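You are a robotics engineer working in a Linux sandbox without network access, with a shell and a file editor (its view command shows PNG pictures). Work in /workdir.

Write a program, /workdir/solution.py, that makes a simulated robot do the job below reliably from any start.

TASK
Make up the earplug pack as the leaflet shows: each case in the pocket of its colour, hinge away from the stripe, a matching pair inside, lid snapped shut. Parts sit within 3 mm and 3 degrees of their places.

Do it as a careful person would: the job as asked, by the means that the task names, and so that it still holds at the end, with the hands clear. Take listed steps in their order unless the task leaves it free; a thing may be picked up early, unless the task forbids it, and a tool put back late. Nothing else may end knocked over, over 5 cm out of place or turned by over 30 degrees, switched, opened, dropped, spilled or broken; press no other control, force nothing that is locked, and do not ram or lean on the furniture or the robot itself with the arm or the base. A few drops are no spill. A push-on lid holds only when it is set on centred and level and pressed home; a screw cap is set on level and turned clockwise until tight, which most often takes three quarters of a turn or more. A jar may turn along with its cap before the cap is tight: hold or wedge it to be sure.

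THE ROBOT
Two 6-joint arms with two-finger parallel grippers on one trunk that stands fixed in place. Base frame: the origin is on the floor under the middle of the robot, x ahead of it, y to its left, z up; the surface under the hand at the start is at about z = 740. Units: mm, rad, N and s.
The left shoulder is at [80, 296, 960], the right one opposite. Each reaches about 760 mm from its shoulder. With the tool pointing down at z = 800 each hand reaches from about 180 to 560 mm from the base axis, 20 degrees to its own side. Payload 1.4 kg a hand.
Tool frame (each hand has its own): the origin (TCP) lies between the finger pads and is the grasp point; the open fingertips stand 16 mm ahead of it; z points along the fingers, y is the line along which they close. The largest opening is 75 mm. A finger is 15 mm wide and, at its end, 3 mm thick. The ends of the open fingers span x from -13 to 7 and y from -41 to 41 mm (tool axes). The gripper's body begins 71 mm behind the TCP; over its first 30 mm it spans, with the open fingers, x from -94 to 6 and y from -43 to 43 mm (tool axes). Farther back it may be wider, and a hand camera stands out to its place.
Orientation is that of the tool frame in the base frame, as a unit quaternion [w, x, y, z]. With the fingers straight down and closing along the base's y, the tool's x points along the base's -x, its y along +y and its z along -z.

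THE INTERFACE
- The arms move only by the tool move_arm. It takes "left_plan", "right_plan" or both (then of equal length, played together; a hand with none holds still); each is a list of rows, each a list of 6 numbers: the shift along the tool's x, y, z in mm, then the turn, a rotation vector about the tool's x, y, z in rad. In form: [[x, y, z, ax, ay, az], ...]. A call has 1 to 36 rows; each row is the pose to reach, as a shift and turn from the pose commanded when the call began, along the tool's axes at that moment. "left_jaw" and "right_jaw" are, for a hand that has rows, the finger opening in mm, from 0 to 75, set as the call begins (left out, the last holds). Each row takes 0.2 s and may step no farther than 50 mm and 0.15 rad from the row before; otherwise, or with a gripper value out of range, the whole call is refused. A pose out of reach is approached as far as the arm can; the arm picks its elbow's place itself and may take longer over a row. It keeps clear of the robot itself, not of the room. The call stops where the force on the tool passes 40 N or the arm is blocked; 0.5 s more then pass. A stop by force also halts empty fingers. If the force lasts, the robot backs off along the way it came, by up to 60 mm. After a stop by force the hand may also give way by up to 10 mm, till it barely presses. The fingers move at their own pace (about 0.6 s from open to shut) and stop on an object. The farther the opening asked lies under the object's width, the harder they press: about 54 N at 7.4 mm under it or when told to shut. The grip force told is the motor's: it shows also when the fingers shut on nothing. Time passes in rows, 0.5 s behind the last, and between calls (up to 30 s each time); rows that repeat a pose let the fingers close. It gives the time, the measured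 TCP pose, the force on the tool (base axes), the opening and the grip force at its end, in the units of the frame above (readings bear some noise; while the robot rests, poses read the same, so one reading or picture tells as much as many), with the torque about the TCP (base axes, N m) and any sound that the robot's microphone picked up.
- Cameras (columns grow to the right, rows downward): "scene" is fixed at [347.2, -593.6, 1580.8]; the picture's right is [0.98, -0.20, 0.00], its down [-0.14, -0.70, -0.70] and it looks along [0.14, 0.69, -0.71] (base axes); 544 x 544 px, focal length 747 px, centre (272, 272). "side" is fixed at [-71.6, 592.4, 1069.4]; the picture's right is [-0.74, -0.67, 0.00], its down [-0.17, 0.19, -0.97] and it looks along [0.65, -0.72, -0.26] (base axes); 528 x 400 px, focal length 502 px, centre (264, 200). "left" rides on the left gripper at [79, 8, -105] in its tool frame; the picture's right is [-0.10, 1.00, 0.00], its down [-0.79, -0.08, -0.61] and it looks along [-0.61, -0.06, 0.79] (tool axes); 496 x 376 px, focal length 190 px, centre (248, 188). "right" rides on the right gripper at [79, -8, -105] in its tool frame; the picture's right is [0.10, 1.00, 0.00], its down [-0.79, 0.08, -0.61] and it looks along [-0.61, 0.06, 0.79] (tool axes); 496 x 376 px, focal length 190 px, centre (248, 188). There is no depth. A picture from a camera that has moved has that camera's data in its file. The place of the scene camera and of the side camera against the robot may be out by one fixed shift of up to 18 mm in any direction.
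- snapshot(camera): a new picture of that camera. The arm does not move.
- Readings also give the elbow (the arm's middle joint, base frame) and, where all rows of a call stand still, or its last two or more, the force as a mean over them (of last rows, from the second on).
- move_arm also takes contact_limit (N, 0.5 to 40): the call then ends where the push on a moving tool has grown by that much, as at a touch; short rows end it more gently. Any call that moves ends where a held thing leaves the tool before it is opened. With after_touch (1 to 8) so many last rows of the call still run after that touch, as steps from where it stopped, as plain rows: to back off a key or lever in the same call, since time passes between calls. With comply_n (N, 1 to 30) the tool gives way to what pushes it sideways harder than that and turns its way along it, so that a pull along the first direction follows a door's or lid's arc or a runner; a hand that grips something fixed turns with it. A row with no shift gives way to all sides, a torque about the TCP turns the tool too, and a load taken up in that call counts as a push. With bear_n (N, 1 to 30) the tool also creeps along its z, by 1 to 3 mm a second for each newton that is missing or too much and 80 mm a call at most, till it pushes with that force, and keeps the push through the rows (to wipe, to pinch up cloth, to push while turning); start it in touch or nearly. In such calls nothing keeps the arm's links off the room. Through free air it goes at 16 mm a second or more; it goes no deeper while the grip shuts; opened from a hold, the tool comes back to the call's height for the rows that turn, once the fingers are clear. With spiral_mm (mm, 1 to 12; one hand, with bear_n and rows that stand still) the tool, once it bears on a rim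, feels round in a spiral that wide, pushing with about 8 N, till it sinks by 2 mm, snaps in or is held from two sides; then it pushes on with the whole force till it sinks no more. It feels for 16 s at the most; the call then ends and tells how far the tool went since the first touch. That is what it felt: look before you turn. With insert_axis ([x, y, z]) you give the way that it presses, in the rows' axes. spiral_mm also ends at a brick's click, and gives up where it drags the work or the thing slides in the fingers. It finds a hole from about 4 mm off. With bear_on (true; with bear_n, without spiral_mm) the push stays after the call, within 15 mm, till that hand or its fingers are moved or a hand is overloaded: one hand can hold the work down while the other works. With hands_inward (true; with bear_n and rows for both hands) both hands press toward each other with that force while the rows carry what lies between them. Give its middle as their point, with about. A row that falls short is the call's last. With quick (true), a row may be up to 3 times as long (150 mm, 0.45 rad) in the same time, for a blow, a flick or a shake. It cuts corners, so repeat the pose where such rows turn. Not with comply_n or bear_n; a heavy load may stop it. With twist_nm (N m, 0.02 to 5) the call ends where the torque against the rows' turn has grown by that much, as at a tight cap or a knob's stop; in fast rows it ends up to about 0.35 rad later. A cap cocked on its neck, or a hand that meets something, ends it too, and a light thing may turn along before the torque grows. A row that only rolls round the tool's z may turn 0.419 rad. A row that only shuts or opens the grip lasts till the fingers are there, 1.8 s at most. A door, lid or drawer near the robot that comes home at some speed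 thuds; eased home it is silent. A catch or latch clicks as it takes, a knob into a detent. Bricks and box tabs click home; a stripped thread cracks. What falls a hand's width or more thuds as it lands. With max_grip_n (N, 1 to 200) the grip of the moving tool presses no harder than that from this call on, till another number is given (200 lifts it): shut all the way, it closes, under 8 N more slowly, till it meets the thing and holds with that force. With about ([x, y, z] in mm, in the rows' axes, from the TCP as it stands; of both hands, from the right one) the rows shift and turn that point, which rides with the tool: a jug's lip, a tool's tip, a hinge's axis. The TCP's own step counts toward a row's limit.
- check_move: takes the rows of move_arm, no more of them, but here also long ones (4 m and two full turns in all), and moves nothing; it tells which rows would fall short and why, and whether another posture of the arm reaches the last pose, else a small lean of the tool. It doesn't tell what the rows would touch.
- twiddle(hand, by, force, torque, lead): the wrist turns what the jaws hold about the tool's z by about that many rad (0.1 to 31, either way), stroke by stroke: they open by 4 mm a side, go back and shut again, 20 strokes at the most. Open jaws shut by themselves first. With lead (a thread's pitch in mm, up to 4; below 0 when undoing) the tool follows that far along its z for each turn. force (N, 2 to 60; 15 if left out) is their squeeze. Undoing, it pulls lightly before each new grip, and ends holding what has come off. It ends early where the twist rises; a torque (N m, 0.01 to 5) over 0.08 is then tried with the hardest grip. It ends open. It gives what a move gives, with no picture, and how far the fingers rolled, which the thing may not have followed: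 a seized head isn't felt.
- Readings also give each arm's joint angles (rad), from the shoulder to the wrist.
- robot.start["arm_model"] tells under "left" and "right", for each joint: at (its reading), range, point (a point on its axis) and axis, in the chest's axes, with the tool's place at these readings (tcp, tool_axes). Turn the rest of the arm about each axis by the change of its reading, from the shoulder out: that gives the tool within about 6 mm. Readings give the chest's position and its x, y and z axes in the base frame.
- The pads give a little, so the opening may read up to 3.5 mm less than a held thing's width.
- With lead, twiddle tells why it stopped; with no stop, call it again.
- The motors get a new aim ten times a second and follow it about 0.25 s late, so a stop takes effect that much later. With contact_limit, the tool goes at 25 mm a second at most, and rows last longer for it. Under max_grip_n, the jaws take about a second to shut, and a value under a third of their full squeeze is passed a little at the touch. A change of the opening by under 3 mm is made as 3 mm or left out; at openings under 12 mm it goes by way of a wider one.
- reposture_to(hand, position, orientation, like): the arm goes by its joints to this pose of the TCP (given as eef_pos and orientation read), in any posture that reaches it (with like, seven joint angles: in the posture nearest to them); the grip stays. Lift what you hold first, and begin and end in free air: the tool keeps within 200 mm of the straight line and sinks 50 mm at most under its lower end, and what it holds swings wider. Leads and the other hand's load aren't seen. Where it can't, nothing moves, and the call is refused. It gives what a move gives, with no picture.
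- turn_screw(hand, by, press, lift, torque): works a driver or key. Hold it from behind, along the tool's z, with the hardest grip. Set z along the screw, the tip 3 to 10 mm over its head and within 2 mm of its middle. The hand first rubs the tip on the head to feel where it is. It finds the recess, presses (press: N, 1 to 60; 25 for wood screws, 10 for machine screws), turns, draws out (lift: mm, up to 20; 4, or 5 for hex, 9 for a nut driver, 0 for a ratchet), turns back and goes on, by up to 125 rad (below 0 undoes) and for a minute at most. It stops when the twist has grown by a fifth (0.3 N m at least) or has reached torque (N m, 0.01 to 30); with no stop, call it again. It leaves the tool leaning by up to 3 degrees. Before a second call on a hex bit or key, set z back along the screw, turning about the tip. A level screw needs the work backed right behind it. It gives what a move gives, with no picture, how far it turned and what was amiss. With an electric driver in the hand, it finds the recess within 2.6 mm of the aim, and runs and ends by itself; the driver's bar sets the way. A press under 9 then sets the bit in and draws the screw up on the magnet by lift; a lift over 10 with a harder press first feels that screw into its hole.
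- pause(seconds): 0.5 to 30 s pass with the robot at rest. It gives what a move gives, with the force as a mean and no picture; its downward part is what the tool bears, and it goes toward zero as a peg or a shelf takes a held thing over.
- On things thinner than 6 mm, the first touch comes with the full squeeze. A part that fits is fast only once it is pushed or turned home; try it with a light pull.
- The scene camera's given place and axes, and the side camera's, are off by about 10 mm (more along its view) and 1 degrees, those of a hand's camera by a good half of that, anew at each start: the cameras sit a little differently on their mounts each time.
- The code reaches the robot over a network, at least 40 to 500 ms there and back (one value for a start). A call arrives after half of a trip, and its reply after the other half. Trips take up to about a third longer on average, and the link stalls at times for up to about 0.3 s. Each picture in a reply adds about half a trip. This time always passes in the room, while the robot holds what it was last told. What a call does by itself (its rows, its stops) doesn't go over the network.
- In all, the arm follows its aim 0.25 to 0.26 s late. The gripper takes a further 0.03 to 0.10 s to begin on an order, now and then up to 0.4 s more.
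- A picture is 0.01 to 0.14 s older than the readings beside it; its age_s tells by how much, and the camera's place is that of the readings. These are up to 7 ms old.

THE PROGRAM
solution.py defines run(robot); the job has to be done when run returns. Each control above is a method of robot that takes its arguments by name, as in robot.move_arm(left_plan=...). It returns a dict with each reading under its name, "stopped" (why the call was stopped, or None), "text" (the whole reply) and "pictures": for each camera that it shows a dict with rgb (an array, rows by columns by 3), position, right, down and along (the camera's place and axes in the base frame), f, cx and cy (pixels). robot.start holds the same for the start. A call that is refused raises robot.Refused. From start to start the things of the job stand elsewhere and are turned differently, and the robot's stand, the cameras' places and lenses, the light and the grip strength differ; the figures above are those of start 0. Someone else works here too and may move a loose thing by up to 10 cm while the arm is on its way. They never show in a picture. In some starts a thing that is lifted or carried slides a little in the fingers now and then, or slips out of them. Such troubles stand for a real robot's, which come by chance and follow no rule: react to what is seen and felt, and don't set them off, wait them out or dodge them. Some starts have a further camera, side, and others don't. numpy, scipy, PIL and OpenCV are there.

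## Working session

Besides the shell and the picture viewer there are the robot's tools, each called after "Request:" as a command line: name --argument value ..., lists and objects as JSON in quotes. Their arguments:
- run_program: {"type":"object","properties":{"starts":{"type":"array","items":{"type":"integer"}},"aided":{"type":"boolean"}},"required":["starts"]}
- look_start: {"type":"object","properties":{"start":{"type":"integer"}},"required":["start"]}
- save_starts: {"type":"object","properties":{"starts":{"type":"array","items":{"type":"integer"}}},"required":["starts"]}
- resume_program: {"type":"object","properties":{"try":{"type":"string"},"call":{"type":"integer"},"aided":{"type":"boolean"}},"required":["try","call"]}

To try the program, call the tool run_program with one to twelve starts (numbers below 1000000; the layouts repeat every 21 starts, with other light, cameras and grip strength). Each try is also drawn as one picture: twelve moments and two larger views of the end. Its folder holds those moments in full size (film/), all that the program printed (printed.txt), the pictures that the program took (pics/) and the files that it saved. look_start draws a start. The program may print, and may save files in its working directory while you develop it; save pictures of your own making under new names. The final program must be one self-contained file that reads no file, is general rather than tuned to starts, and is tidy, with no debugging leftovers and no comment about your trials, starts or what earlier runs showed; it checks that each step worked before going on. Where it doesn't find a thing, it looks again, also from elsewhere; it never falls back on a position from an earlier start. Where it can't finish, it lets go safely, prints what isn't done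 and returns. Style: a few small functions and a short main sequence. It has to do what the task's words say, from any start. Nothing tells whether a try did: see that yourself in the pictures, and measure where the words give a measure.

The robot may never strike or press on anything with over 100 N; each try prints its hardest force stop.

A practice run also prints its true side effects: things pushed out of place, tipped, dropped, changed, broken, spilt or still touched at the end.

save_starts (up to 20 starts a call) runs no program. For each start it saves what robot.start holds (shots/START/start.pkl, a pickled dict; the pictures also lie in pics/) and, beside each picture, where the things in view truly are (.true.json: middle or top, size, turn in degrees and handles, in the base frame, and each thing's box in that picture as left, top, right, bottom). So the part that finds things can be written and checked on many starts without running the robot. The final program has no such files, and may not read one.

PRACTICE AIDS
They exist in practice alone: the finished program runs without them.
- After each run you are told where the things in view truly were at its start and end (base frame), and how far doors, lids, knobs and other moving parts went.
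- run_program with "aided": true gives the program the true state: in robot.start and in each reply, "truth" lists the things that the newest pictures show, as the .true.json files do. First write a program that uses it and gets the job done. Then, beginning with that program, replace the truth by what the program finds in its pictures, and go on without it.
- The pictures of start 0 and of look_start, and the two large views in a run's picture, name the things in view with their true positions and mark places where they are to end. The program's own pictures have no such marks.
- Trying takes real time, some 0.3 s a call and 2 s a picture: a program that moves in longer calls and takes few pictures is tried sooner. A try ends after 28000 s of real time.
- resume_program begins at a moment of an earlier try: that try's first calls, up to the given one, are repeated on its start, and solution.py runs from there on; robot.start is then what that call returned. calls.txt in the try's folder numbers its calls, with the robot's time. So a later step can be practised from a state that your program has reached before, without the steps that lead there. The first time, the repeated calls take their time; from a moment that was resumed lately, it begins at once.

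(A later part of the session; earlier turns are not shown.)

```bash
cd /workdir && sed -n 110,165p solution.py; sed -n 625,1397p solution.py | head -420
```

```text
    return np.array(corners), np.array(edges), np.array(inside), stands


FIXTURE, FIXTURE_EDGES, FIXTURE_INSIDE, STAND_PARTS = fixture_shape()
TRAY_PART = np.unique(FIXTURE_EDGES[FIXTURE_INSIDE != "wood"])

# The coloured core of a case (its rims are nearly clear), then the lines where its light floors end.
CASE_BODY = np.vstack([rounded_square(16.9, 6.4, 1.5), rounded_square(15.6, 4.6, 11.3),
                       [(-17.5, -11, 10.25), (-17.5, 11, 10.25), (16.2, 9, 2), (16.2, -9, 2)]])
CASE_LID = np.vstack([rounded_square(17.1, 6.6, CASE_HEIGHT), rounded_square(17.1, 7.2, CASE_HEIGHT + 4.8),
                      [(-15.85, 9, CASE_HEIGHT + 5.5), (-15.85, -9, CASE_HEIGHT + 5.5)]])
CASE_LINES = np.array([(32, 33), (34, 35), (68, 69)])
PLUG = np.array([(x, radius * np.cos(angle), radius * np.sin(angle)) for angle in np.arange(16) * np.pi / 8
                 for x, radius in ((-12.1, 4.4), (-10.5, 5.9), (-3.5, 5.6), (2.1, 5.3), (9.2, 4.3), (10.9, 2.9))])

# A finger's outline in the tool's frame: down its outer edge, over the tip and up its far edge.
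FINGER = np.array([(6, 15.8, -32), (6, 11.6, -22), (6, 7.4, -12), (6, 5.3, -1), (6, 4.0, 6), (6, 2.8, 13), (6, 1.95, 16),
                   (6, 0, 16), (-5.2, 0, 16), (-10.8, 0, 10), (-17.1, 0, 3), (-22.5, 0, -5), (-37.5, 0, -28)]) + [0, 0.4, 0]
FINGER_ROOT = np.array([(6, 0, -12), (6, 7.8, -12), (-27, 0, -12), (6, 27, -55), (6, 0, -55), (-60, 0, -55)])
PALM = np.array([(x, y, z) for x in (-94, 6) for y in (-65, 65) for z in (-50, -75)])
HAND_CAMERA = np.array([(94, y, z) for y in (-20, 0, 20) for z in (-92, -118)])
FINGERTIP = np.array([6.0, 0, 16])


def both_fingers(corners, opening):
    finger = corners + [0, opening / 2, 0]
    return finger * [1, -1, 1], finger[::-1]


@dataclass(eq=False)
class Thing:
    """A case, a plug or a pair of plugs, and its pose on the board."""
    kind: str
    colour: str
    pose: np.ndarray
    lid: float = LID_OPEN
    on_lid: float = 0.0  # how far a case has rocked over
    lost: bool = False
    placed: bool = False
    spots: tuple = ((0, 0, 0),)  # where its plugs lie
    misses: int = 0  # how often the fingers have failed to take it

    def __str__(self):
        return f"{self.colour} {self.kind}"

    def parts(self):
        return [np.arange(32), np.arange(36, 68)] if self.kind == "case" else np.arange(96 * len(self.spots)).reshape(-1, 96)

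    def corners(self, lid_change=0.0):
        if self.kind != "case":
            return np.vstack([PLUG + spot for spot in self.spots])
        corners = np.vstack([CASE_BODY, (CASE_LID - HINGE) @ turn([0, self.lid + lid_change, 0]).T + HINGE])
        return (corners - [CASE_HALF, 0, 0]) @ turn([0, self.on_lid, 0]).T + [CASE_HALF, 0, 0]


class Scene:
SHOULDER = np.eye(6)[1]
JOINT_DOUBT, BOARD_DOUBT = [0.015, 0.02, 0.02, 0.05, 0.05, 0.05], [30, 30, 8, 0.015, 0.015, 0.06]


class Trouble(Exception):
    """A step did not work out."""


def difference(target, frame):
    """The shift and the rotation vector that lead from a frame to a target."""
    return np.append(target[:3, 3] - frame[:3, 3], turn_vector(target[:3, :3] @ frame[:3, :3].T))


def moved_by(frame, change):
    return pose(frame[:3, 3] + change[:3], turn(change[3:]) @ frame[:3, :3])


class Chain:
    """An arm's kinematics in the base frame."""

    def __init__(self, model, chest):
        self.home, self.limits = np.array(model["at"])[JOINTS], np.array(model["range"])[JOINTS]
        self.limits[2, 0] = 0.3
        self.points = np.array(model["point"])[JOINTS] + chest
        self.axes = np.array(model["axis"])[JOINTS]
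        self.axes /= np.linalg.norm(self.axes, axis=1, keepdims=True)
        self.end = pose(np.add(model["tcp"], chest), Rotation.from_matrix(np.transpose(model["tool_axes"])).as_matrix())

    def tool(self, joints):
        return self.tool_and_slopes(joints)[0]

    def tool_and_slopes(self, joints):
        frame, axes, points = np.eye(4), [], []
        for axis, point, rotation in zip(self.axes, self.points, turn(self.axes * (joints - self.home)[:, None])):
            axes.append(frame[:3, :3] @ axis), points.append(apply(frame, point))
            frame = frame @ pose(point - rotation @ point, rotation)
        tool = frame @ self.end
        return tool, np.hstack([np.cross(axes, tool[:3, 3] - points), axes]).T

    def load(self, joints):
        """The joints' friction against its usual size: the shoulder's grows with the wrist's reach."""
        lifts = self.tool_and_slopes(joints)[1][2]
        return 1 + SHOULDER * (lifts[3] - lifts[1] - 450) / 490

    def solve(self, target, joints):
        """The joint angles for a pose, sought from the given ones, and how far they miss it."""
        weights = np.array([1, 1, 1, 200, 200, 200.0])
        for _ in range(30):
            tool, slopes = self.tool_and_slopes(joints)
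            miss, slopes = difference(target, tool) * weights, slopes * weights[:, None]
            if np.linalg.norm(miss) < 0.02:
                break
            step = np.linalg.solve(slopes.T @ slopes + 4 * np.eye(6), slopes.T @ miss)
            joints = np.clip(joints + step * min(1, 0.4 / np.abs(step).max()), *self.limits.T)
        return joints, np.linalg.norm(miss)


class Arm:
    """One arm, steered by where its fingertips truly are on the board.

    A Kalman filter learns the errors of the joint readings and of the board's pose from each
    picture of the hand's camera."""

    def __init__(self, robot, side, scene):
        self.robot, self.side, self.scene, self.reading = robot, side, scene, robot.start
        self.friction, self.gains = FRICTION.copy(), np.ones(3)
        self.parked, self.sees_board, self.clicks = False, False, 0
        self.sign = 1 if side == "left" else -1
        self.chain = Chain(robot.start["arm_model"][side], robot.start["chest position"])
        self.aim = self.chain.tool(self.joints)
        camera = View(robot.start["pictures"][side]).camera
        self.mount, self.tool_from_camera = inverse(self.aim) @ camera, apply(inverse(camera), robot.start[side + "_eef_pos"])
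        self.board, self.errors, self.residue = np.eye(4), np.zeros(12), np.zeros(6)
        self.doubt = np.diag(JOINT_DOUBT + BOARD_DOUBT) ** 2

    @property
    def joints(self):
        return np.array(self.reading[self.side + "_joint angles"])[JOINTS]

    @property
    def opening(self):
        return self.reading[self.side + "_gripper_width"]

    @property
    def tips(self):
        """The frame between the fingertips' lowest corners, on the board."""
        return moved_by(self.tips_for(self.joints, self.errors), self.residue)

    def tips_for(self, joints, errors):
        return inverse(self.board @ step_pose(errors[6:])) @ self.chain.tool(joints + errors[:6]) @ pose(FINGERTIP)

    def joints_for(self, tips, near):
        tool = self.board @ step_pose(self.errors[6:]) @ moved_by(tips, -self.residue) @ pose(-FINGERTIP)
        joints, miss = self.chain.solve(tool, near + self.errors[:6])
        return joints - self.errors[:6], miss

    def slopes(self, joints):
        """How the fingertips' frame shifts and turns with each joint."""
        here = self.tips_for(joints, self.errors)
        return np.column_stack([difference(self.tips_for(joints + nudge, self.errors), here) for nudge in np.eye(6) * 1e-4]) * 1e4

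    def reaches(self, tips, straightest_elbow):
        if abs(yaw_of(tips)) > 2.3:
            return False
        joints, miss = self.joints_for(tips, np.array([0, 0.6, 1.5, 0.7, 1.57, 0]))
        room = np.minimum(joints - self.chain.limits[:, 0], self.chain.limits[:, 1] - joints)
        return miss < 0.5 and room.min() > 0.05 and joints[2] > straightest_elbow

    def note(self, reading):
        self.reading = reading
        self.clicks += "click" in str(reading.get("heard"))

    def play(self, commands, opening=None, **options):
        """Sends rows of joint commands, as the poses that they stand for."""
        poses = [self.aim]
        for command in commands:
            last, target = poses[-1], self.chain.tool(np.clip(command, *self.chain.limits.T))
            change = difference(target, last)
            count = int(max(np.linalg.norm(change[:3]) / 48, np.linalg.norm(change[3:]) / 0.145)) + 1
            poses += [moved_by(last, change * (k + 1) / count) for k in range(count)]
        if opening is not None:
            options[self.side + "_jaw"] = float(np.clip(opening, 0, 75))
        for first in range(1, len(poses), 36):
            rows = poses[first:first + 36]
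            steps = [inverse(self.aim) @ target for target in rows]
            options[self.side + "_plan"] = [[*step[:3, 3], *turn_vector(step)] for step in steps]
            self.parked = False
            self.note(self.robot.move_arm(**options))
            self.aim = self.chain.tool(self.joints) if self.reading["stopped"] else rows[-1]
            if self.reading["stopped"]:
                raise Trouble(f"the {self.side} arm stopped: {self.reading['stopped']}")

    def follow(self, path, touching=False, **options):
        """Runs along joint angles, leading each moving joint by what friction holds it back."""
        path = np.vstack([self.joints, path])
        ways = np.clip(np.diff(path, axis=0) / 0.0003, -1, 1)
        lead = ways * np.where(ways > 0, self.friction[1], self.friction[0]) * [self.chain.load(joints) for joints in path[1:]]
        rows = path[1:] + lead
        self.play([path[0] + 0.8 * lead[0], *rows, rows[-1], rows[-1], path[-1]], **options)
        short = np.clip((path[-1] - self.joints) * ways[-1], -0.008, 0.008) * (np.abs(ways[-1]) == 1) * (not touching)
        self.friction[(ways[-1] > 0) * 1, np.arange(6)] += 0.35 * short
        self.friction = np.clip(self.friction, 0.6 * FRICTION, 1.5 * FRICTION)

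    def trace(self, poses, **options):
        """Takes the fingertips through poses that lie close together."""
        joints, path = self.joints, []
        for target in poses:
            joints, miss = self.joints_for(target, joints)
            path.append(joints)
        if miss > 3:
            raise Trouble(f"the {self.side} arm can't reach there")
        self.follow(path, **options)

    def go(self, target, pace=20.0, **options):
        """Takes the fingertips to a pose along a straight line, at about pace mm a row."""
        change = difference(target, self.tips)
        count = int(np.clip(max(np.linalg.norm(change[:3]) / pace, np.linalg.norm(change[3:]) / 0.05) + 1, 2, 32))
        shares = (1 - np.cos(np.linspace(0, np.pi, count + 1)[1:])) / 2
        self.trace([moved_by(self.tips, change * share) for share in shares], **options)

    def nudge(self, change, weights):
        """Makes a small change of pose with just those joints whose scatter is worth it."""
        slopes, wanted = weights @ self.slopes(self.joints), weights @ change
        choices = []
        for used in list(product((0, 1), repeat=6))[1:]:
            part = slopes * used
            step = np.linalg.solve(part.T @ part + 400 * np.eye(6), part.T @ wanted)
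            choices.append((np.sum((wanted - part @ step) ** 2) + 0.4 * np.sum((SCATTER * part) ** 2), step))
        step = min(choices, key=lambda choice: choice[0])[1]
        self.follow(self.joints + np.outer([0.5, 1], step))

    def swing(self, joints):
        """How the fingertips' frame changes with each millimetre that the shoulder alone raises it."""
        change = self.slopes(joints) @ SHOULDER
        return change / change[2]

    def lower(self, depth):
        """Lowers the fingertips by the shoulder alone, so that the other joints add no scatter."""
        step = -depth * SHOULDER / (self.slopes(self.joints)[2] @ SHOULDER)
        count = int(abs(depth) / 3) + 1
        self.follow(self.joints + np.outer(np.arange(1, count + 1) / count, step), touching=True)

    def press(self, force):
        """Pushes with a force (along the board's axes) on what the fingertips touch, then eases off."""
        strain = np.array(force) @ self.slopes(self.joints)[:3] / STIFFNESS
        self.play(self.joints + np.outer([0.25, 0.5, 0.7, 0.85, 1, 1, 1, 0.7, 0.35, 0], strain))

    def set_fingers(self, opening, rows=3, **options):
        self.play([self.joints] * rows, opening, **options)

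    def snapshot(self):
        """Takes a picture that goes with the readings: where the arm has crept on, both are taken anew."""
        for _ in range(3):
            view = View(self.robot.snapshot(camera=self.side)["pictures"][self.side], self.gains)
            read = np.array(self.reading[self.side + "_eef_pos"])
            if np.linalg.norm(apply(view.camera, self.tool_from_camera) - read) < 1.8:
                break
            self.note(self.robot.pause(seconds=0.5))
            if np.linalg.norm(self.reading[self.side + "_eef_pos"] - read) < 0.6:
                break
        return view

    def camera_for(self, errors):
        return self.tips_for(self.joints, errors) @ pose(-FINGERTIP) @ self.mount

    def find_mount(self):
        """Finds the camera's place on the hand from the fingers, seen at two openings."""
        shots = [(self.snapshot(), self.opening)]
        self.set_fingers(75)
        mount, share = fit_mount(self.mount, shots + [(self.snapshot(), self.opening)])
        if share < 0.4:
            raise Trouble(f"the {self.side} camera doesn't find the fingers")
        self.mount = mount

    def find_board(self):
        """Finds the board afresh, wherever it lies in the camera's view."""
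        self.board, self.errors[6:], self.residue = np.eye(4), 0, np.zeros(6)
        self.doubt = np.diag(JOINT_DOUBT + BOARD_DOUBT) ** 2
        view = self.snapshot()
        hide_hand(view, self.mount, self.opening)
        view.camera = self.camera_for(self.errors)
        self.board = rough_board_pose(view)
        self.gains = self.gains * white_balance(self.look(view))

    def look(self, view=None):
        """Takes a picture and finds the hand's place from it. Gives it, placed on the board."""
        view = view or self.snapshot()
        hide_hand(view, self.mount, self.opening)
        view.camera = self.camera_for(self.errors)
        steps = [inverse(view.camera) @ self.camera_for(self.errors + nudge) for nudge in np.eye(12) * 1e-4]
        slopes = np.array([[*step[:3, 3], *turn_vector(step)] for step in steps]).T * 1e4
        passing = slopes[:, :6] @ slopes[:, :6].T * 1.2e-3 ** 2 + np.diag([0.4, 0.4, 0.4, 0.002, 0.002, 0.002]) ** 2
        root = np.linalg.cholesky(slopes @ self.doubt @ slopes.T + passing)
        doubt = 3 * np.linalg.norm(root * np.array([1.5, 1.5, 0.5, 190, 190, 100])[:, None]) / np.sqrt(2)
        numbers, share, remaining = fit_camera(with_things_hidden(view, self.scene.known()), self.scene.tray, root, doubt)
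        self.sees_board = share > 0.3
        if not self.sees_board:
            raise Trouble(f"the {self.side} camera doesn't find the board")
        self.scene.tray = self.scene.tray @ tray_step(numbers[6:])
        numbers, remaining = numbers[:6], remaining[:6, :6]
        gain = self.doubt @ slopes.T @ np.linalg.inv(root).T
        self.errors = self.errors + gain @ numbers
        self.doubt = self.doubt - gain @ (np.eye(6) - remaining) @ gain.T + np.diag([4e-4] * 6 + [0.1] * 3 + [0] * 3) ** 2
        view.camera = view.camera @ step_pose(root @ numbers)
        self.residue = difference(view.camera @ inverse(self.mount) @ pose(FINGERTIP), self.tips_for(self.joints, self.errors))
        return view


# ---------------------------------------------------------------- picking, placing and shutting

TRAVEL, OVER_LIDS = 45.0, 64.0  # the fingertips' height on the way, and where they cross an open lid
HOVER = 10.0  # how far above its place a thing is lined up
OVER_RIM = 16.2  # the height at which fingers let plugs go: they have no room to open inside a case
LID_REACH = 37.7  # from a hinge to the fingers that touch the free edge of its lid


@dataclass
class Grip:
    """A way to hold a thing."""
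    width: float  # the opening that the fingers read on it
    ready: float  # the opening on the way down to it
    release: float  # the opening that lets it go
    squeeze: float
    leeway: tuple  # how far from their place the fingertips may be
    pose: np.ndarray = None  # of the fingertips, on the thing


@dataclass
class Landing:
    """How a thing is lowered into its place."""
    fit: tuple  # how far from over its place it may be when it is lowered
    twist: float  # and by how many degrees it may be turned
    sink: float  # how far it is steered beyond its place
    leeway: tuple  # how far from its place it may be let go


INTO_POCKET = Landing((1.0, 0.7, 3), 1.5, 2, (2.2, 2.0, 2.1))
ONTO_BOARD = Landing((1.0, 1.0, 3), 1.5, 0, (1.2, 1.6, 1.4))
INTO_CASE = Landing((0.9, 0.7, 3), 0.8, -0.2, (1.2, 0.9, 0.9))
GRIPS = {"case": Grip(34.3, 47, 44, 15, (2.5, 1.2, 0.9)), "wall": Grip(1.0, 15, 12, 10, (2.0, 1.5, 0.9)),
         "plug": Grip(10.7, 21, 14, 10, (1.8, 1.2, 0.8)), "pair": Grip(21.8, 39, 24.8, 10, (1.5, 1.0, 0.7))}


def grips(thing, anyhow=False):
    """The ways to hold a thing, the best first: across its middle and, on demand, by a wall or an end."""
    spots = [(thing.kind, (0, 0, 6.5) if thing.kind == "case" else (0, 0, -0.8), 0)]
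    if anyhow and thing.kind == "case":
        spots += [("wall", (-16.7, 0, 6.5), np.pi / 2), ("wall", (0, 16.7, 6.5), 0), ("wall", (0, -16.7, 6.5), 0)]
    if anyhow and thing.kind == "plug":
        spots += [("plug", (-8, 0, -0.8), 0), ("plug", (7, 0, -0.8), 0)]
    leans = np.roll(np.radians([28, 33, 38, 43, 15, 5]), -thing.misses)
    for (name, middle, heading), flip, lean in product(spots, (0, np.pi), leans):
        yield replace(GRIPS[name], pose=flat_pose(*middle, heading + flip) @ pose((-3, 0, 0), hand_axes(lean)))


def clearance(scene, thing, points):
    """How far points keep from all but one thing, on their way straight down."""
    bodies = [FIXTURE[part] for part in (TRAY_PART, *STAND_PARTS)]
    bodies += [apply(other.pose, other.corners())[part] for other in scene.known(but=thing) for part in other.parts()]
    gaps = [-cv2.pointPolygonTest(cv2.convexHull(body[:, :2].astype(np.float32)), (x, y), True)
            for body in bodies for x, y, z in points if z < body[:, 2].max()]
    return min(gaps + list(LEAFLET_FOOT + LEAFLET_SLOPE * points[:, 2] - points[:, 0]))


def free_grips(scene, thing, places, room, anyhow=False):
    """The grips for which the open hand has room when the thing lies at these places."""
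    for grip in grips(thing, anyhow):
        hand = np.vstack(both_fingers(FINGER, grip.ready) + (PALM, HAND_CAMERA)) - FINGERTIP
        if all(clearance(scene, thing, apply(place @ grip.pose, hand)) > room for place in places):
            yield grip


def weights_for(leeway, heading=0.0, swing=np.zeros(6), twist=1.5):
    """Weighs a change of pose by its leeway, as it will stand after a swing has undone its height."""
    shear = np.eye(6) - np.outer(swing * [1, 1, 0, 1, 1, 1], np.eye(6)[2])
    return np.kron(np.eye(2), turn([0, 0, -heading])) @ shear / np.array([*leeway, *np.radians([2.5, 3, twist])])[:, None]


def rise(arm, height=TRAVEL):
    if arm.tips[2, 3] < height - 8:
        arm.go(at_height(arm.tips, height), pace=10)


def travel(arm, target, height=TRAVEL, **options):
    """Rises, then goes over to a pose above the target."""
    rise(arm)
    arm.go(at_height(target, height), **options)


def settle(arm, aim, weights):
    """Corrects the hand until it is where aim(), which looks anew each time, wants it."""
    for tries in range(10):
        change = difference(aim(), arm.tips)
        if np.abs(weights @ change).max() < 1 + 0.1 * tries:
            return
        arm.nudge(change, weights)
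    raise Trouble(f"the {arm.side} hand doesn't get to its place")


def holds(arm, grip):
    return abs(arm.opening - grip.width) < 2.5


def pick(arm, thing, grip):
    """Grips a thing. Gives the grip as it has turned out."""
    def aim():
        view = arm.look()
        if thing.kind == "case":
            seen, match = fit_lying(view, thing)
            if match < 0.45:
                raise Trouble(f"the {thing} isn't where it was")
            thing.pose = seen.pose
        return thing.pose @ grip.pose

    travel(arm, thing.pose @ grip.pose, opening=grip.ready)
    before = thing.pose
    sight(arm.look(), thing, arm.scene)
    change = difference(thing.pose, before)
    if thing.lost or thing.on_lid or np.linalg.norm(change[:3]) > 6 or abs(change[5]) > 0.3:
        thing.lost |= thing.kind != "plug"
        raise Trouble(f"the {thing} isn't where it was")
    thing.misses += 1
    arm.go(shifted(thing.pose @ grip.pose, [0, 0, 1]), pace=8)
    settle(arm, aim, weights_for(grip.leeway, yaw_of(arm.tips)))
    square = flat_pose(*grip.pose[:3, 3], yaw_of(grip.pose))
    offset = inverse(thing.pose @ square) @ arm.tips
    arm.set_fingers(0, rows=6, max_grip_n=grip.squeeze)
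    thing.spots = np.clip(thing.spots, -PLUG_RADIUS, PLUG_RADIUS)
    if not holds(arm, grip):
        arm.set_fingers(grip.ready)
        raise Trouble(f"the fingers missed the {thing}")
    thing.misses = 0
    return replace(grip, pose=square @ pose(offset[:3, 3] * [1, 0, 1], hand_axes(np.arctan2(offset[0, 2], -offset[2, 2]))))


def look_at_held(arm, thing, grip):
    """Looks how a thing lies in the fingers, in case that it has slid. Gives their pose on it."""
    thing.pose = arm.tips @ inverse(grip.pose)
    view = arm.look()
    if not holds(arm, grip):
        raise Trouble(f"the {thing} has slipped out")
    thing.pose = arm.tips @ inverse(grip.pose)
    if thing.kind == "case" or thing.pose[0, 3] < -30:
        twist = 0.02 if thing.kind == "case" else 0.003
        thing.pose = fit_thing([view], thing, [0.15, 0.3, 1.0, 0.003, 0.02, twist, 0.005])[0].pose
    return inverse(thing.pose) @ arm.tips


def let_go(arm, thing, grip, place):
    arm.set_fingers(grip.release)
    thing.pose = place
    arm.lower(-8)
    rise(arm)


def set_down(arm, thing, grip, place):
    """Sets a held thing down on the bare board."""
    target = place @ grip.pose
    travel(arm, target)
    with suppress(Trouble):
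        look_at_held(arm, thing, grip)
    arm.go(shifted(target, [0, 0, 5]), pace=8)
    arm.lower(arm.tips[2, 3] - target[2, 3] + 4 * (thing.kind == "case"))  # let go early, a case would rock over
    let_go(arm, thing, grip, place)


def land(arm, thing, grip, aim, landing):
    """Lines a held thing up over its place and lowers it, till the fingertips are at aim(hold)."""
    def above():
        return shifted(moved_by(aim(look_at_held(arm, thing, grip)), swing * (HOVER - 2)), [0, 0, 2])

    swing = arm.swing(arm.joints_for(aim(grip.pose), arm.joints)[0])
    travel(arm, moved_by(aim(grip.pose), swing * HOVER))
    for tries in range(8):
        leeway = np.array(landing.leeway) * (1 + 0.08 * tries)
        arm.go(above(), pace=8)
        settle(arm, above, weights_for(landing.fit, swing=swing, twist=landing.twist))
        gap = arm.tips[2, 3] - aim(inverse(thing.pose) @ arm.tips)[2, 3]
        for _ in range(3):
            arm.lower(gap + landing.sink)
```

```bash
cd /workdir && sed -n 1045,1397p solution.py
```

```text
            *aside, gap = -difference(aim(look_at_held(arm, thing, grip)), arm.tips)[:3]
            if gap < leeway[2]:
                break
        if np.all(np.abs([*aside, gap]) < leeway):
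            return
    raise Trouble(f"the {thing} doesn't go down into its place")


def put(arm, thing, grip, goal):
    """Puts a held thing at goal(): a case into its pocket, or plugs onto the board or into a case."""
    if thing.kind == "case":
        land(arm, thing, grip, lambda hold: goal() @ hold, INTO_POCKET)
        arm.press((-7, 0, 1))  # takes up the play now, or shutting the lid would jolt the plugs
    elif goal()[2, 3] < TRAY_TOP:
        land(arm, thing, grip, lambda hold: goal() @ hold, ONTO_BOARD)
    else:
        travel(arm, flat_pose(-45, goal()[1, 3], 0) @ grip.pose)
        grip = replace(grip, pose=look_at_held(arm, thing, grip))
        land(arm, thing, grip, lambda hold: at_height(goal() @ hold, OVER_RIM), INTO_CASE)
    let_go(arm, thing, grip, goal())


def rock_back(arm, case):
    """Brings a case that lies on its lid back onto its base, by pressing its raised floor down."""
    arm.look()
    for point in ((2, 0, 32), (-1, 0, 16), (-5, 0, 6.5)):
        arm.go(pose(apply(case.pose, point), arm.tips[:3, :3]), pace=4)
    case.on_lid = 0
    rise(arm)


def lid_path(case, lean):
    """Poses for the fingers, whose near edges push a lid's free edge up and towards its hinge.

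    Pushed so, the case stays down in its pocket. Once the lid lies along the fingers, their tips
    carry it on round until it is flat."""
    outward = np.exp(1j * lean)
    run_up = LID_REACH * np.exp(1j * (np.pi - LID_OPEN)) + outward * np.array([7 - 19j, 6 - 16j, 4.5 - 13j, 2.5 - 9.5j, -5.5j, -3 - 1.5j])
    sweep = (LID_REACH - 3.5) * np.exp(1j * np.linspace(np.radians(39), lean + np.radians(81), 14)) - 2
    tips = np.append(run_up, sweep) - 10j * outward
    carry_on = abs(tips[-1] + 2) * np.exp(1j * np.linspace(np.angle(tips[-1] + 2), np.radians(162), 8)[1:]) - 2
    return [case.pose @ pose(HINGE + (tip.real, 0, tip.imag), hand_axes(lean)) for tip in np.append(tips, carry_on)]


def shut_lid(arm, path):
    """Swings a lid over and, without letting it spring back, presses it home till it clicks."""
    def aim():
        arm.look()
        return path[0]

    rise(arm, OVER_LIDS + 3)
    travel(arm, path[0], OVER_LIDS, opening=14)
    with suppress(Trouble):
        arm.look()
    arm.go(shifted(path[0], [1, 0, 10]), pace=8)
    arm.go(aim(), pace=4)
    settle(arm, aim, weights_for((2, 2, 2)))
    clicks = arm.clicks
    arm.trace(path[1:], touching=True)
    for force in (7, 11, 16, 22):
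        if arm.clicks == clicks and arm.tips[2, 3] > 19:
            arm.press((0, 0, -force))
    arm.lower(-8)
    arm.go(shifted(arm.tips, [-8, 0, 28]), pace=8)


# ---------------------------------------------------------------- the job

PLUG_SLOT = 6.75  # from the middle of a case to each of its plugs
PLUG_DRIFT = flat_pose(0, 0.5, 0, np.radians(1.1))  # how plugs shift and turn while their lid is shut
LAID_OUT = ((0, 9.3, 0), (0, -9.3, 0))  # two plugs on the board, with room for a finger between them
LOOKOUTS = [(x, y, 100) for x in (40, -35, -130) for y in (210, 70, -70, -210)]
RESTING_PLACES = [(-66, 0), (-35, 0), (-35, 84), (-35, -84), (-35, 165), (-35, -165)]


def park(arm):
    if not arm.parked:
        rise(arm)
        arm.go(inverse(arm.board) @ pose((340, 330 * arm.sign, 930), hand_axes(np.radians(10))), pace=25)
        arm.parked = True


def overview(arm, y=130, **options):
    arm.go(inverse(arm.board) @ pose((470, y * arm.sign, 890), hand_axes(np.radians(12))), **options)


def take_turn(arms, arm):
    """Clears the other arm away, and makes sure that this one knows where the board is."""
    for other in arms:
        if other is not arm:
            park(other)
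    for y in (130, 210, 50):
        if not arm.sees_board:
            rise(arm)
            overview(arm, y, opening=45)
            with suppress(Trouble):
                arm.find_mount()
                arm.find_board()
    if not arm.sees_board:
        raise Trouble("the board isn't to be seen")
    return arm


def nearest_first(arms, place):
    return sorted(arms, key=lambda arm: -arm.sign * apply(arm.board, place)[1])


def go_over(arms, place, leans=(12, 20, 28, 35)):
    """Takes fingertips to a place: those of the arm that is out if it can, as steeply as it can."""
    for arm, lean in product(sorted(nearest_first(arms, place), key=lambda arm: arm.parked), leans):
        target = pose(place, hand_axes(np.radians(lean)))
        if arm.reaches(target, 0.62):
            travel(take_turn(arms, arm), target, place[2], opening=14)
            return arm
    raise Trouble("no arm reaches that far")


def survey(arms, arm):
    """Has an arm look over its half of the board."""
    travel(take_turn(arms, arm), pose((-35, 140 * arm.sign, 0), hand_axes(np.radians(16))), 110)
    view = arm.look()
    arm.scene.pocket_ys.update(stripes_in(view))
    for thing in arm.scene.things:
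        if thing.lost:
            sight(view, thing, arm.scene)


def search(arms, thing):
    """Looks for a thing from beside where it last was, then from one place after another."""
    x, y, _ = thing.pose[:3, 3]
    beside = (np.clip(x - 20, -130, 40), y - np.copysign(100, y), 55)
    thing.lost = True
    for place in [beside] + sorted(LOOKOUTS, key=lambda place: np.hypot(place[0] - x, place[1] - y)):
        with suppress(Trouble):
            if sight(go_over(arms, place).look(), thing, arms[0].scene):
                return
    raise Trouble(f"the {thing} isn't to be seen")


def find_pocket(arms, colour):
    for y in POCKET_YS:
        if colour not in arms[0].scene.pocket_ys:
            arms[0].scene.pocket_ys.update(stripes_in(go_over(arms, (-10, y, 70)).look()))
    if colour not in arms[0].scene.pocket_ys:
        raise Trouble(f"the {colour} stripe isn't to be seen")


def resting_place(scene, thing, yaw=0.0):
    """A free place on the board where a thing can be set down and gripped anew."""
    places = [flat_pose(x, y, rest_height(thing.kind, x, y), yaw) for x, y in RESTING_PLACES]
    outline = thing.corners() * {"case": 1, "plug": [1.5, 3, 1], "pair": [1.5, 1.8, 1]}[thing.kind] - [0, 0, 6]
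    return max(places, key=lambda place: min(clearance(scene, thing, apply(place, outline)), 7))


def carriers(arms, choices, start, end, elbow):
    """The arms and grips that reach from one pose of a thing to another, the best first."""
    for grip, arm in product(choices, nearest_first(arms, (start[:3, 3] + end[:3, 3]) / 2)):
        if all(arm.reaches(at_height(place @ grip.pose, z), elbow) for place in (end, start) for z in (5, TRAVEL)):
            yield arm, grip


def plan(arms, thing, goal):
    """An arm and a grip for a thing, and a stop on the way if they can't bring it right to its goal.

    A case that lies askew is rather set down square first, since a pocket needs an exact grip."""
    scene = arms[0].scene
    stops = [resting_place(scene, thing, yaw) for yaw in np.radians([0, 90, -90])]
    askew = thing.kind == "case" and np.any(np.abs(turn_vector(thing.pose)) > [0.03, 0.03, 0.5])
    stops.insert(1 if askew else 0, None)
    demands = ((3, 0.85, True), (3, 0.62, True), (0, 0.45, True), (0, 0.45, False), (-99, 0.45, False))
    for (room, elbow, one_stop), stop in product(demands, stops):
        if stop is None:
            ways = carriers(arms, free_grips(scene, thing, [thing.pose], room), thing.pose, goal, elbow)
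        elif not one_stop or any(carriers(arms, free_grips(scene, thing, [stop], room), stop, goal, elbow)):
            ways = carriers(arms, free_grips(scene, thing, [thing.pose, stop], room, anyhow=True), thing.pose, stop, elbow)
        else:
            ways = []
        for arm, grip in ways:
            return arm, grip, stop
    thing.lost = True
    raise Trouble(f"no arm reaches the {thing}")


def plan_lid(arms, case):
    """An arm and a path for shutting a lid, with the hand as steep as the arm's reach allows."""
    for elbow, lean, arm in product((0.8, 0.6, 0.4), (30, 34, 38, 42, 46), nearest_first(arms, case.pose[:3, 3])):
        path = lid_path(case, np.radians(lean))
        if arm.reaches(at_height(path[0], OVER_LIDS), elbow):
            return take_turn(arms, arm), path
    raise Trouble(f"no arm reaches the lid of the {case}")


def carry(arm, thing, grip, goal, stop):
    """Picks a thing and puts it at its goal or at a stop. If that fails, it is set down on the board."""
    grip = pick(arm, thing, grip)
    try:
        if stop is None:
            put(arm, thing, grip, goal)
        else:
            set_down(arm, thing, grip, stop)
    except Trouble:
        thing.pose, thing.lost = arm.tips @ inverse(grip.pose), not holds(arm, grip)
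        if not thing.lost:
            set_down(arm, thing, grip, resting_place(arm.scene, thing))
        raise


def bring(arms, thing, goal):
    """Brings a thing to goal(), by way of stops on the board where one grip can't do it. Gives the last arm."""
    for _ in range(4):
        if thing.lost or thing.on_lid:
            search(arms, thing)
        if thing.on_lid:
            rock_back(go_over(arms, apply(thing.pose, (8, 0, 55)), (35, 43)), thing)
        arm, grip, stop = plan(arms, thing, goal())
        carry(take_turn(arms, arm), thing, grip, goal, stop)
        if stop is None:
            return arm
    raise Trouble(f"the {thing} can't be turned to fit")


def inspect(arms, case):
    """Looks from two sides whether a case sits in its pocket, and whether its lid is shut."""
    scene = arms[0].scene
    views = [go_over(arms, (10, scene.pocket_ys[case.colour] + aside, 55)).look() for aside in (45, -45)]
    pocket = scene.pocket(case.colour)
    fits = [fit_thing(views, replace(case, pose=pocket, lid=lid), [2, 2, 2, 0.05, 0.05, 0.05, 0.02]) for lid in (0, LID_OPEN)]
    shut = fits[0][1] > fits[1][1] + 0.18
    seen, share = fits[0 if shut else 1]
    share *= max(overlap(view, seen) for view in views) > LEAST_COLOUR
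    limits = [3.5, 2.5, 3.5, 0.08, 0.12, 0.042 if shut else 0.07]
    case.placed = share > 0.5 and np.all(np.abs(difference(seen.pose, pocket)) < limits)
    raised = seen.pose[2, 3] + CASE_HALF * np.hypot(*seen.pose[2, :2]) - POCKET_FLOOR
    on_edge = not case.placed and share > 0.7 and raised > 2
    case.pose, case.lost = seen.pose if on_edge else pocket, not (case.placed or on_edge)
    if share > 0.5:
        case.lid = 0.0 if shut else LID_OPEN


def count_plugs(arms, colour):
    """Looks into a case, and notes the plugs that lie in it."""
    scene = arms[0].scene
    view, case = go_over(arms, (50, scene.pocket_ys[colour], 55)).look(), scene.cases[colour]
    if fit_lying(view, replace(case, pose=scene.pocket(colour)))[1] < 0.5:
        case.placed, case.lost = False, True
        raise Trouble(f"the {case} has left its pocket")
    ys = plugs_in(view, scene.pocket(colour))
    for number, plug in enumerate(scene.plugs[colour]):
        plug.lost, plug.placed = (plug.lost or plug.placed) and number >= len(ys), number < len(ys)
        if plug.placed:
            plug.pose = scene.pocket(colour) @ pose((0, ys[number], CASE_FLOOR + PLUG_RADIUS))


def place_in_case(scene, colour):
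    """Where plugs go in their case: a pair in its middle, a second plug on the side that is free."""
    pocket, first = scene.pocket(colour), scene.plugs[colour][0]
    taken = (inverse(pocket) @ first.pose)[1, 3]
    y = -np.copysign(np.clip(2 * PLUG_SLOT + 1.5 - abs(taken), PLUG_SLOT, 9), taken) if first.placed else 0
    return pocket @ inverse(PLUG_DRIFT) @ flat_pose(0, y, CASE_FLOOR + PLUG_RADIUS)


def lay_out(arms, plug, spot):
    """Brings a plug to a spot on the board, and looks whether it has stayed there."""
    for leeway in (2.0, 3.0):
        sight(bring(arms, plug, lambda: spot).look(), plug, arms[0].scene)
        miss = np.abs(difference(plug.pose, spot))
        if not plug.lost and miss[0] < leeway and miss[1] < 5.5 and miss[5] < 0.25:
            return
    raise Trouble(f"a {plug} doesn't stay where it is laid")


def pair_up(arms, pair):
    """Lays the two plugs of a colour side by side on the board, to be gripped as one."""
    plugs = arms[0].scene.plugs[pair.colour]
    pair.spots = LAID_OUT
    place = resting_place(arms[0].scene, pair)
    for plug, spot in zip(plugs, LAID_OUT):
        lay_out(arms, plug, place @ pose(spot))
    pair.pose = flat_pose(*np.mean([plug.pose[:3, 3] for plug in plugs], axis=0))
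    pair.spots = [plug.pose[:3, 3] - pair.pose[:3, 3] for plug in plugs]
    pair.lost, plugs[0].lost, plugs[1].lost = False, True, True


def seat_case(arms, colour):
    scene = arms[0].scene
    case = scene.cases[colour]
    if not case.placed:
        find_pocket(arms, colour)
        bring(arms, case, lambda: scene.pocket(colour))
        inspect(arms, case)
        if case.placed and case.lid and scene.plugs[colour][0].placed:
            count_plugs(arms, colour)
    if not case.placed:
        raise Trouble(f"the {case} doesn't sit in its pocket")


def fill_case(arms, colour):
    scene = arms[0].scene
    pair, (first, second) = scene.pairs[colour], scene.plugs[colour]
    seat_case(arms, colour)
    if first.lost or second.lost:
        count_plugs(arms, colour)
    if not second.placed:
        if pair.lost and not first.placed:
            pair_up(arms, pair)
        load = second if first.placed else pair
        bring(arms, load, lambda: place_in_case(scene, colour))
        load.lost = True
        count_plugs(arms, colour)
    if not second.placed:
        raise Trouble(f"the {colour} case lacks a plug")


def shut_case(arms, colour):
    case = arms[0].scene.cases[colour]
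    fill_case(arms, colour)
    if case.lid:
        case.pose = arms[0].scene.pocket(colour)
        try:
            shut_lid(*plan_lid(arms, case))
        finally:
            inspect(arms, case)
    if case.lid or not case.placed:
        raise Trouble(f"the {case} isn't shut in its pocket")


def confirm_case(arms, colour):
    inspect(arms, arms[0].scene.cases[colour])
    shut_case(arms, colour)


def attempt(step, arms, subject, tries=6):
    """Repeats a step until it has worked. Gives what was last amiss if it never does."""
    for _ in range(tries):
        try:
            return step(arms, subject)
        except (Trouble, arms[0].robot.Refused) as trouble:
            amiss = str(trouble)
    return amiss


def run(robot):
    scene = Scene()
    arms = [Arm(robot, "left", scene), Arm(robot, "right", scene)]
    for arm in arms:
        attempt(survey, arms, arm)
    amiss = {}
    for step, colour in product((seat_case, fill_case, shut_case, confirm_case), COLOURS):
        amiss[colour] = attempt(step, arms, colour, 2 if amiss.get(colour) else 6)
    for arm in arms:
        attempt(lambda _, subject: park(subject), arms, arm)
    for colour in COLOURS:
        print(f"The {colour} case is not done: {amiss[colour]}." if amiss[colour] else f"The {colour} case is done.")
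```

```bash
cd /workdir; cat build.sh; wc hooks.py
```

```text
#!/bin/sh
# ./build.sh [final] : concatenates the parts into solution.py
cd /workdir
cat p1_geom.py p2_shapes.py p3_view.py p4_find.py p5_arm.py p6_hand.py p7_task.py > solution.py
[ "$1" = final ] || cat $1 hooks.py >> solution.py
python -m py_compile solution.py
 117  844 7220 hooks.py
```

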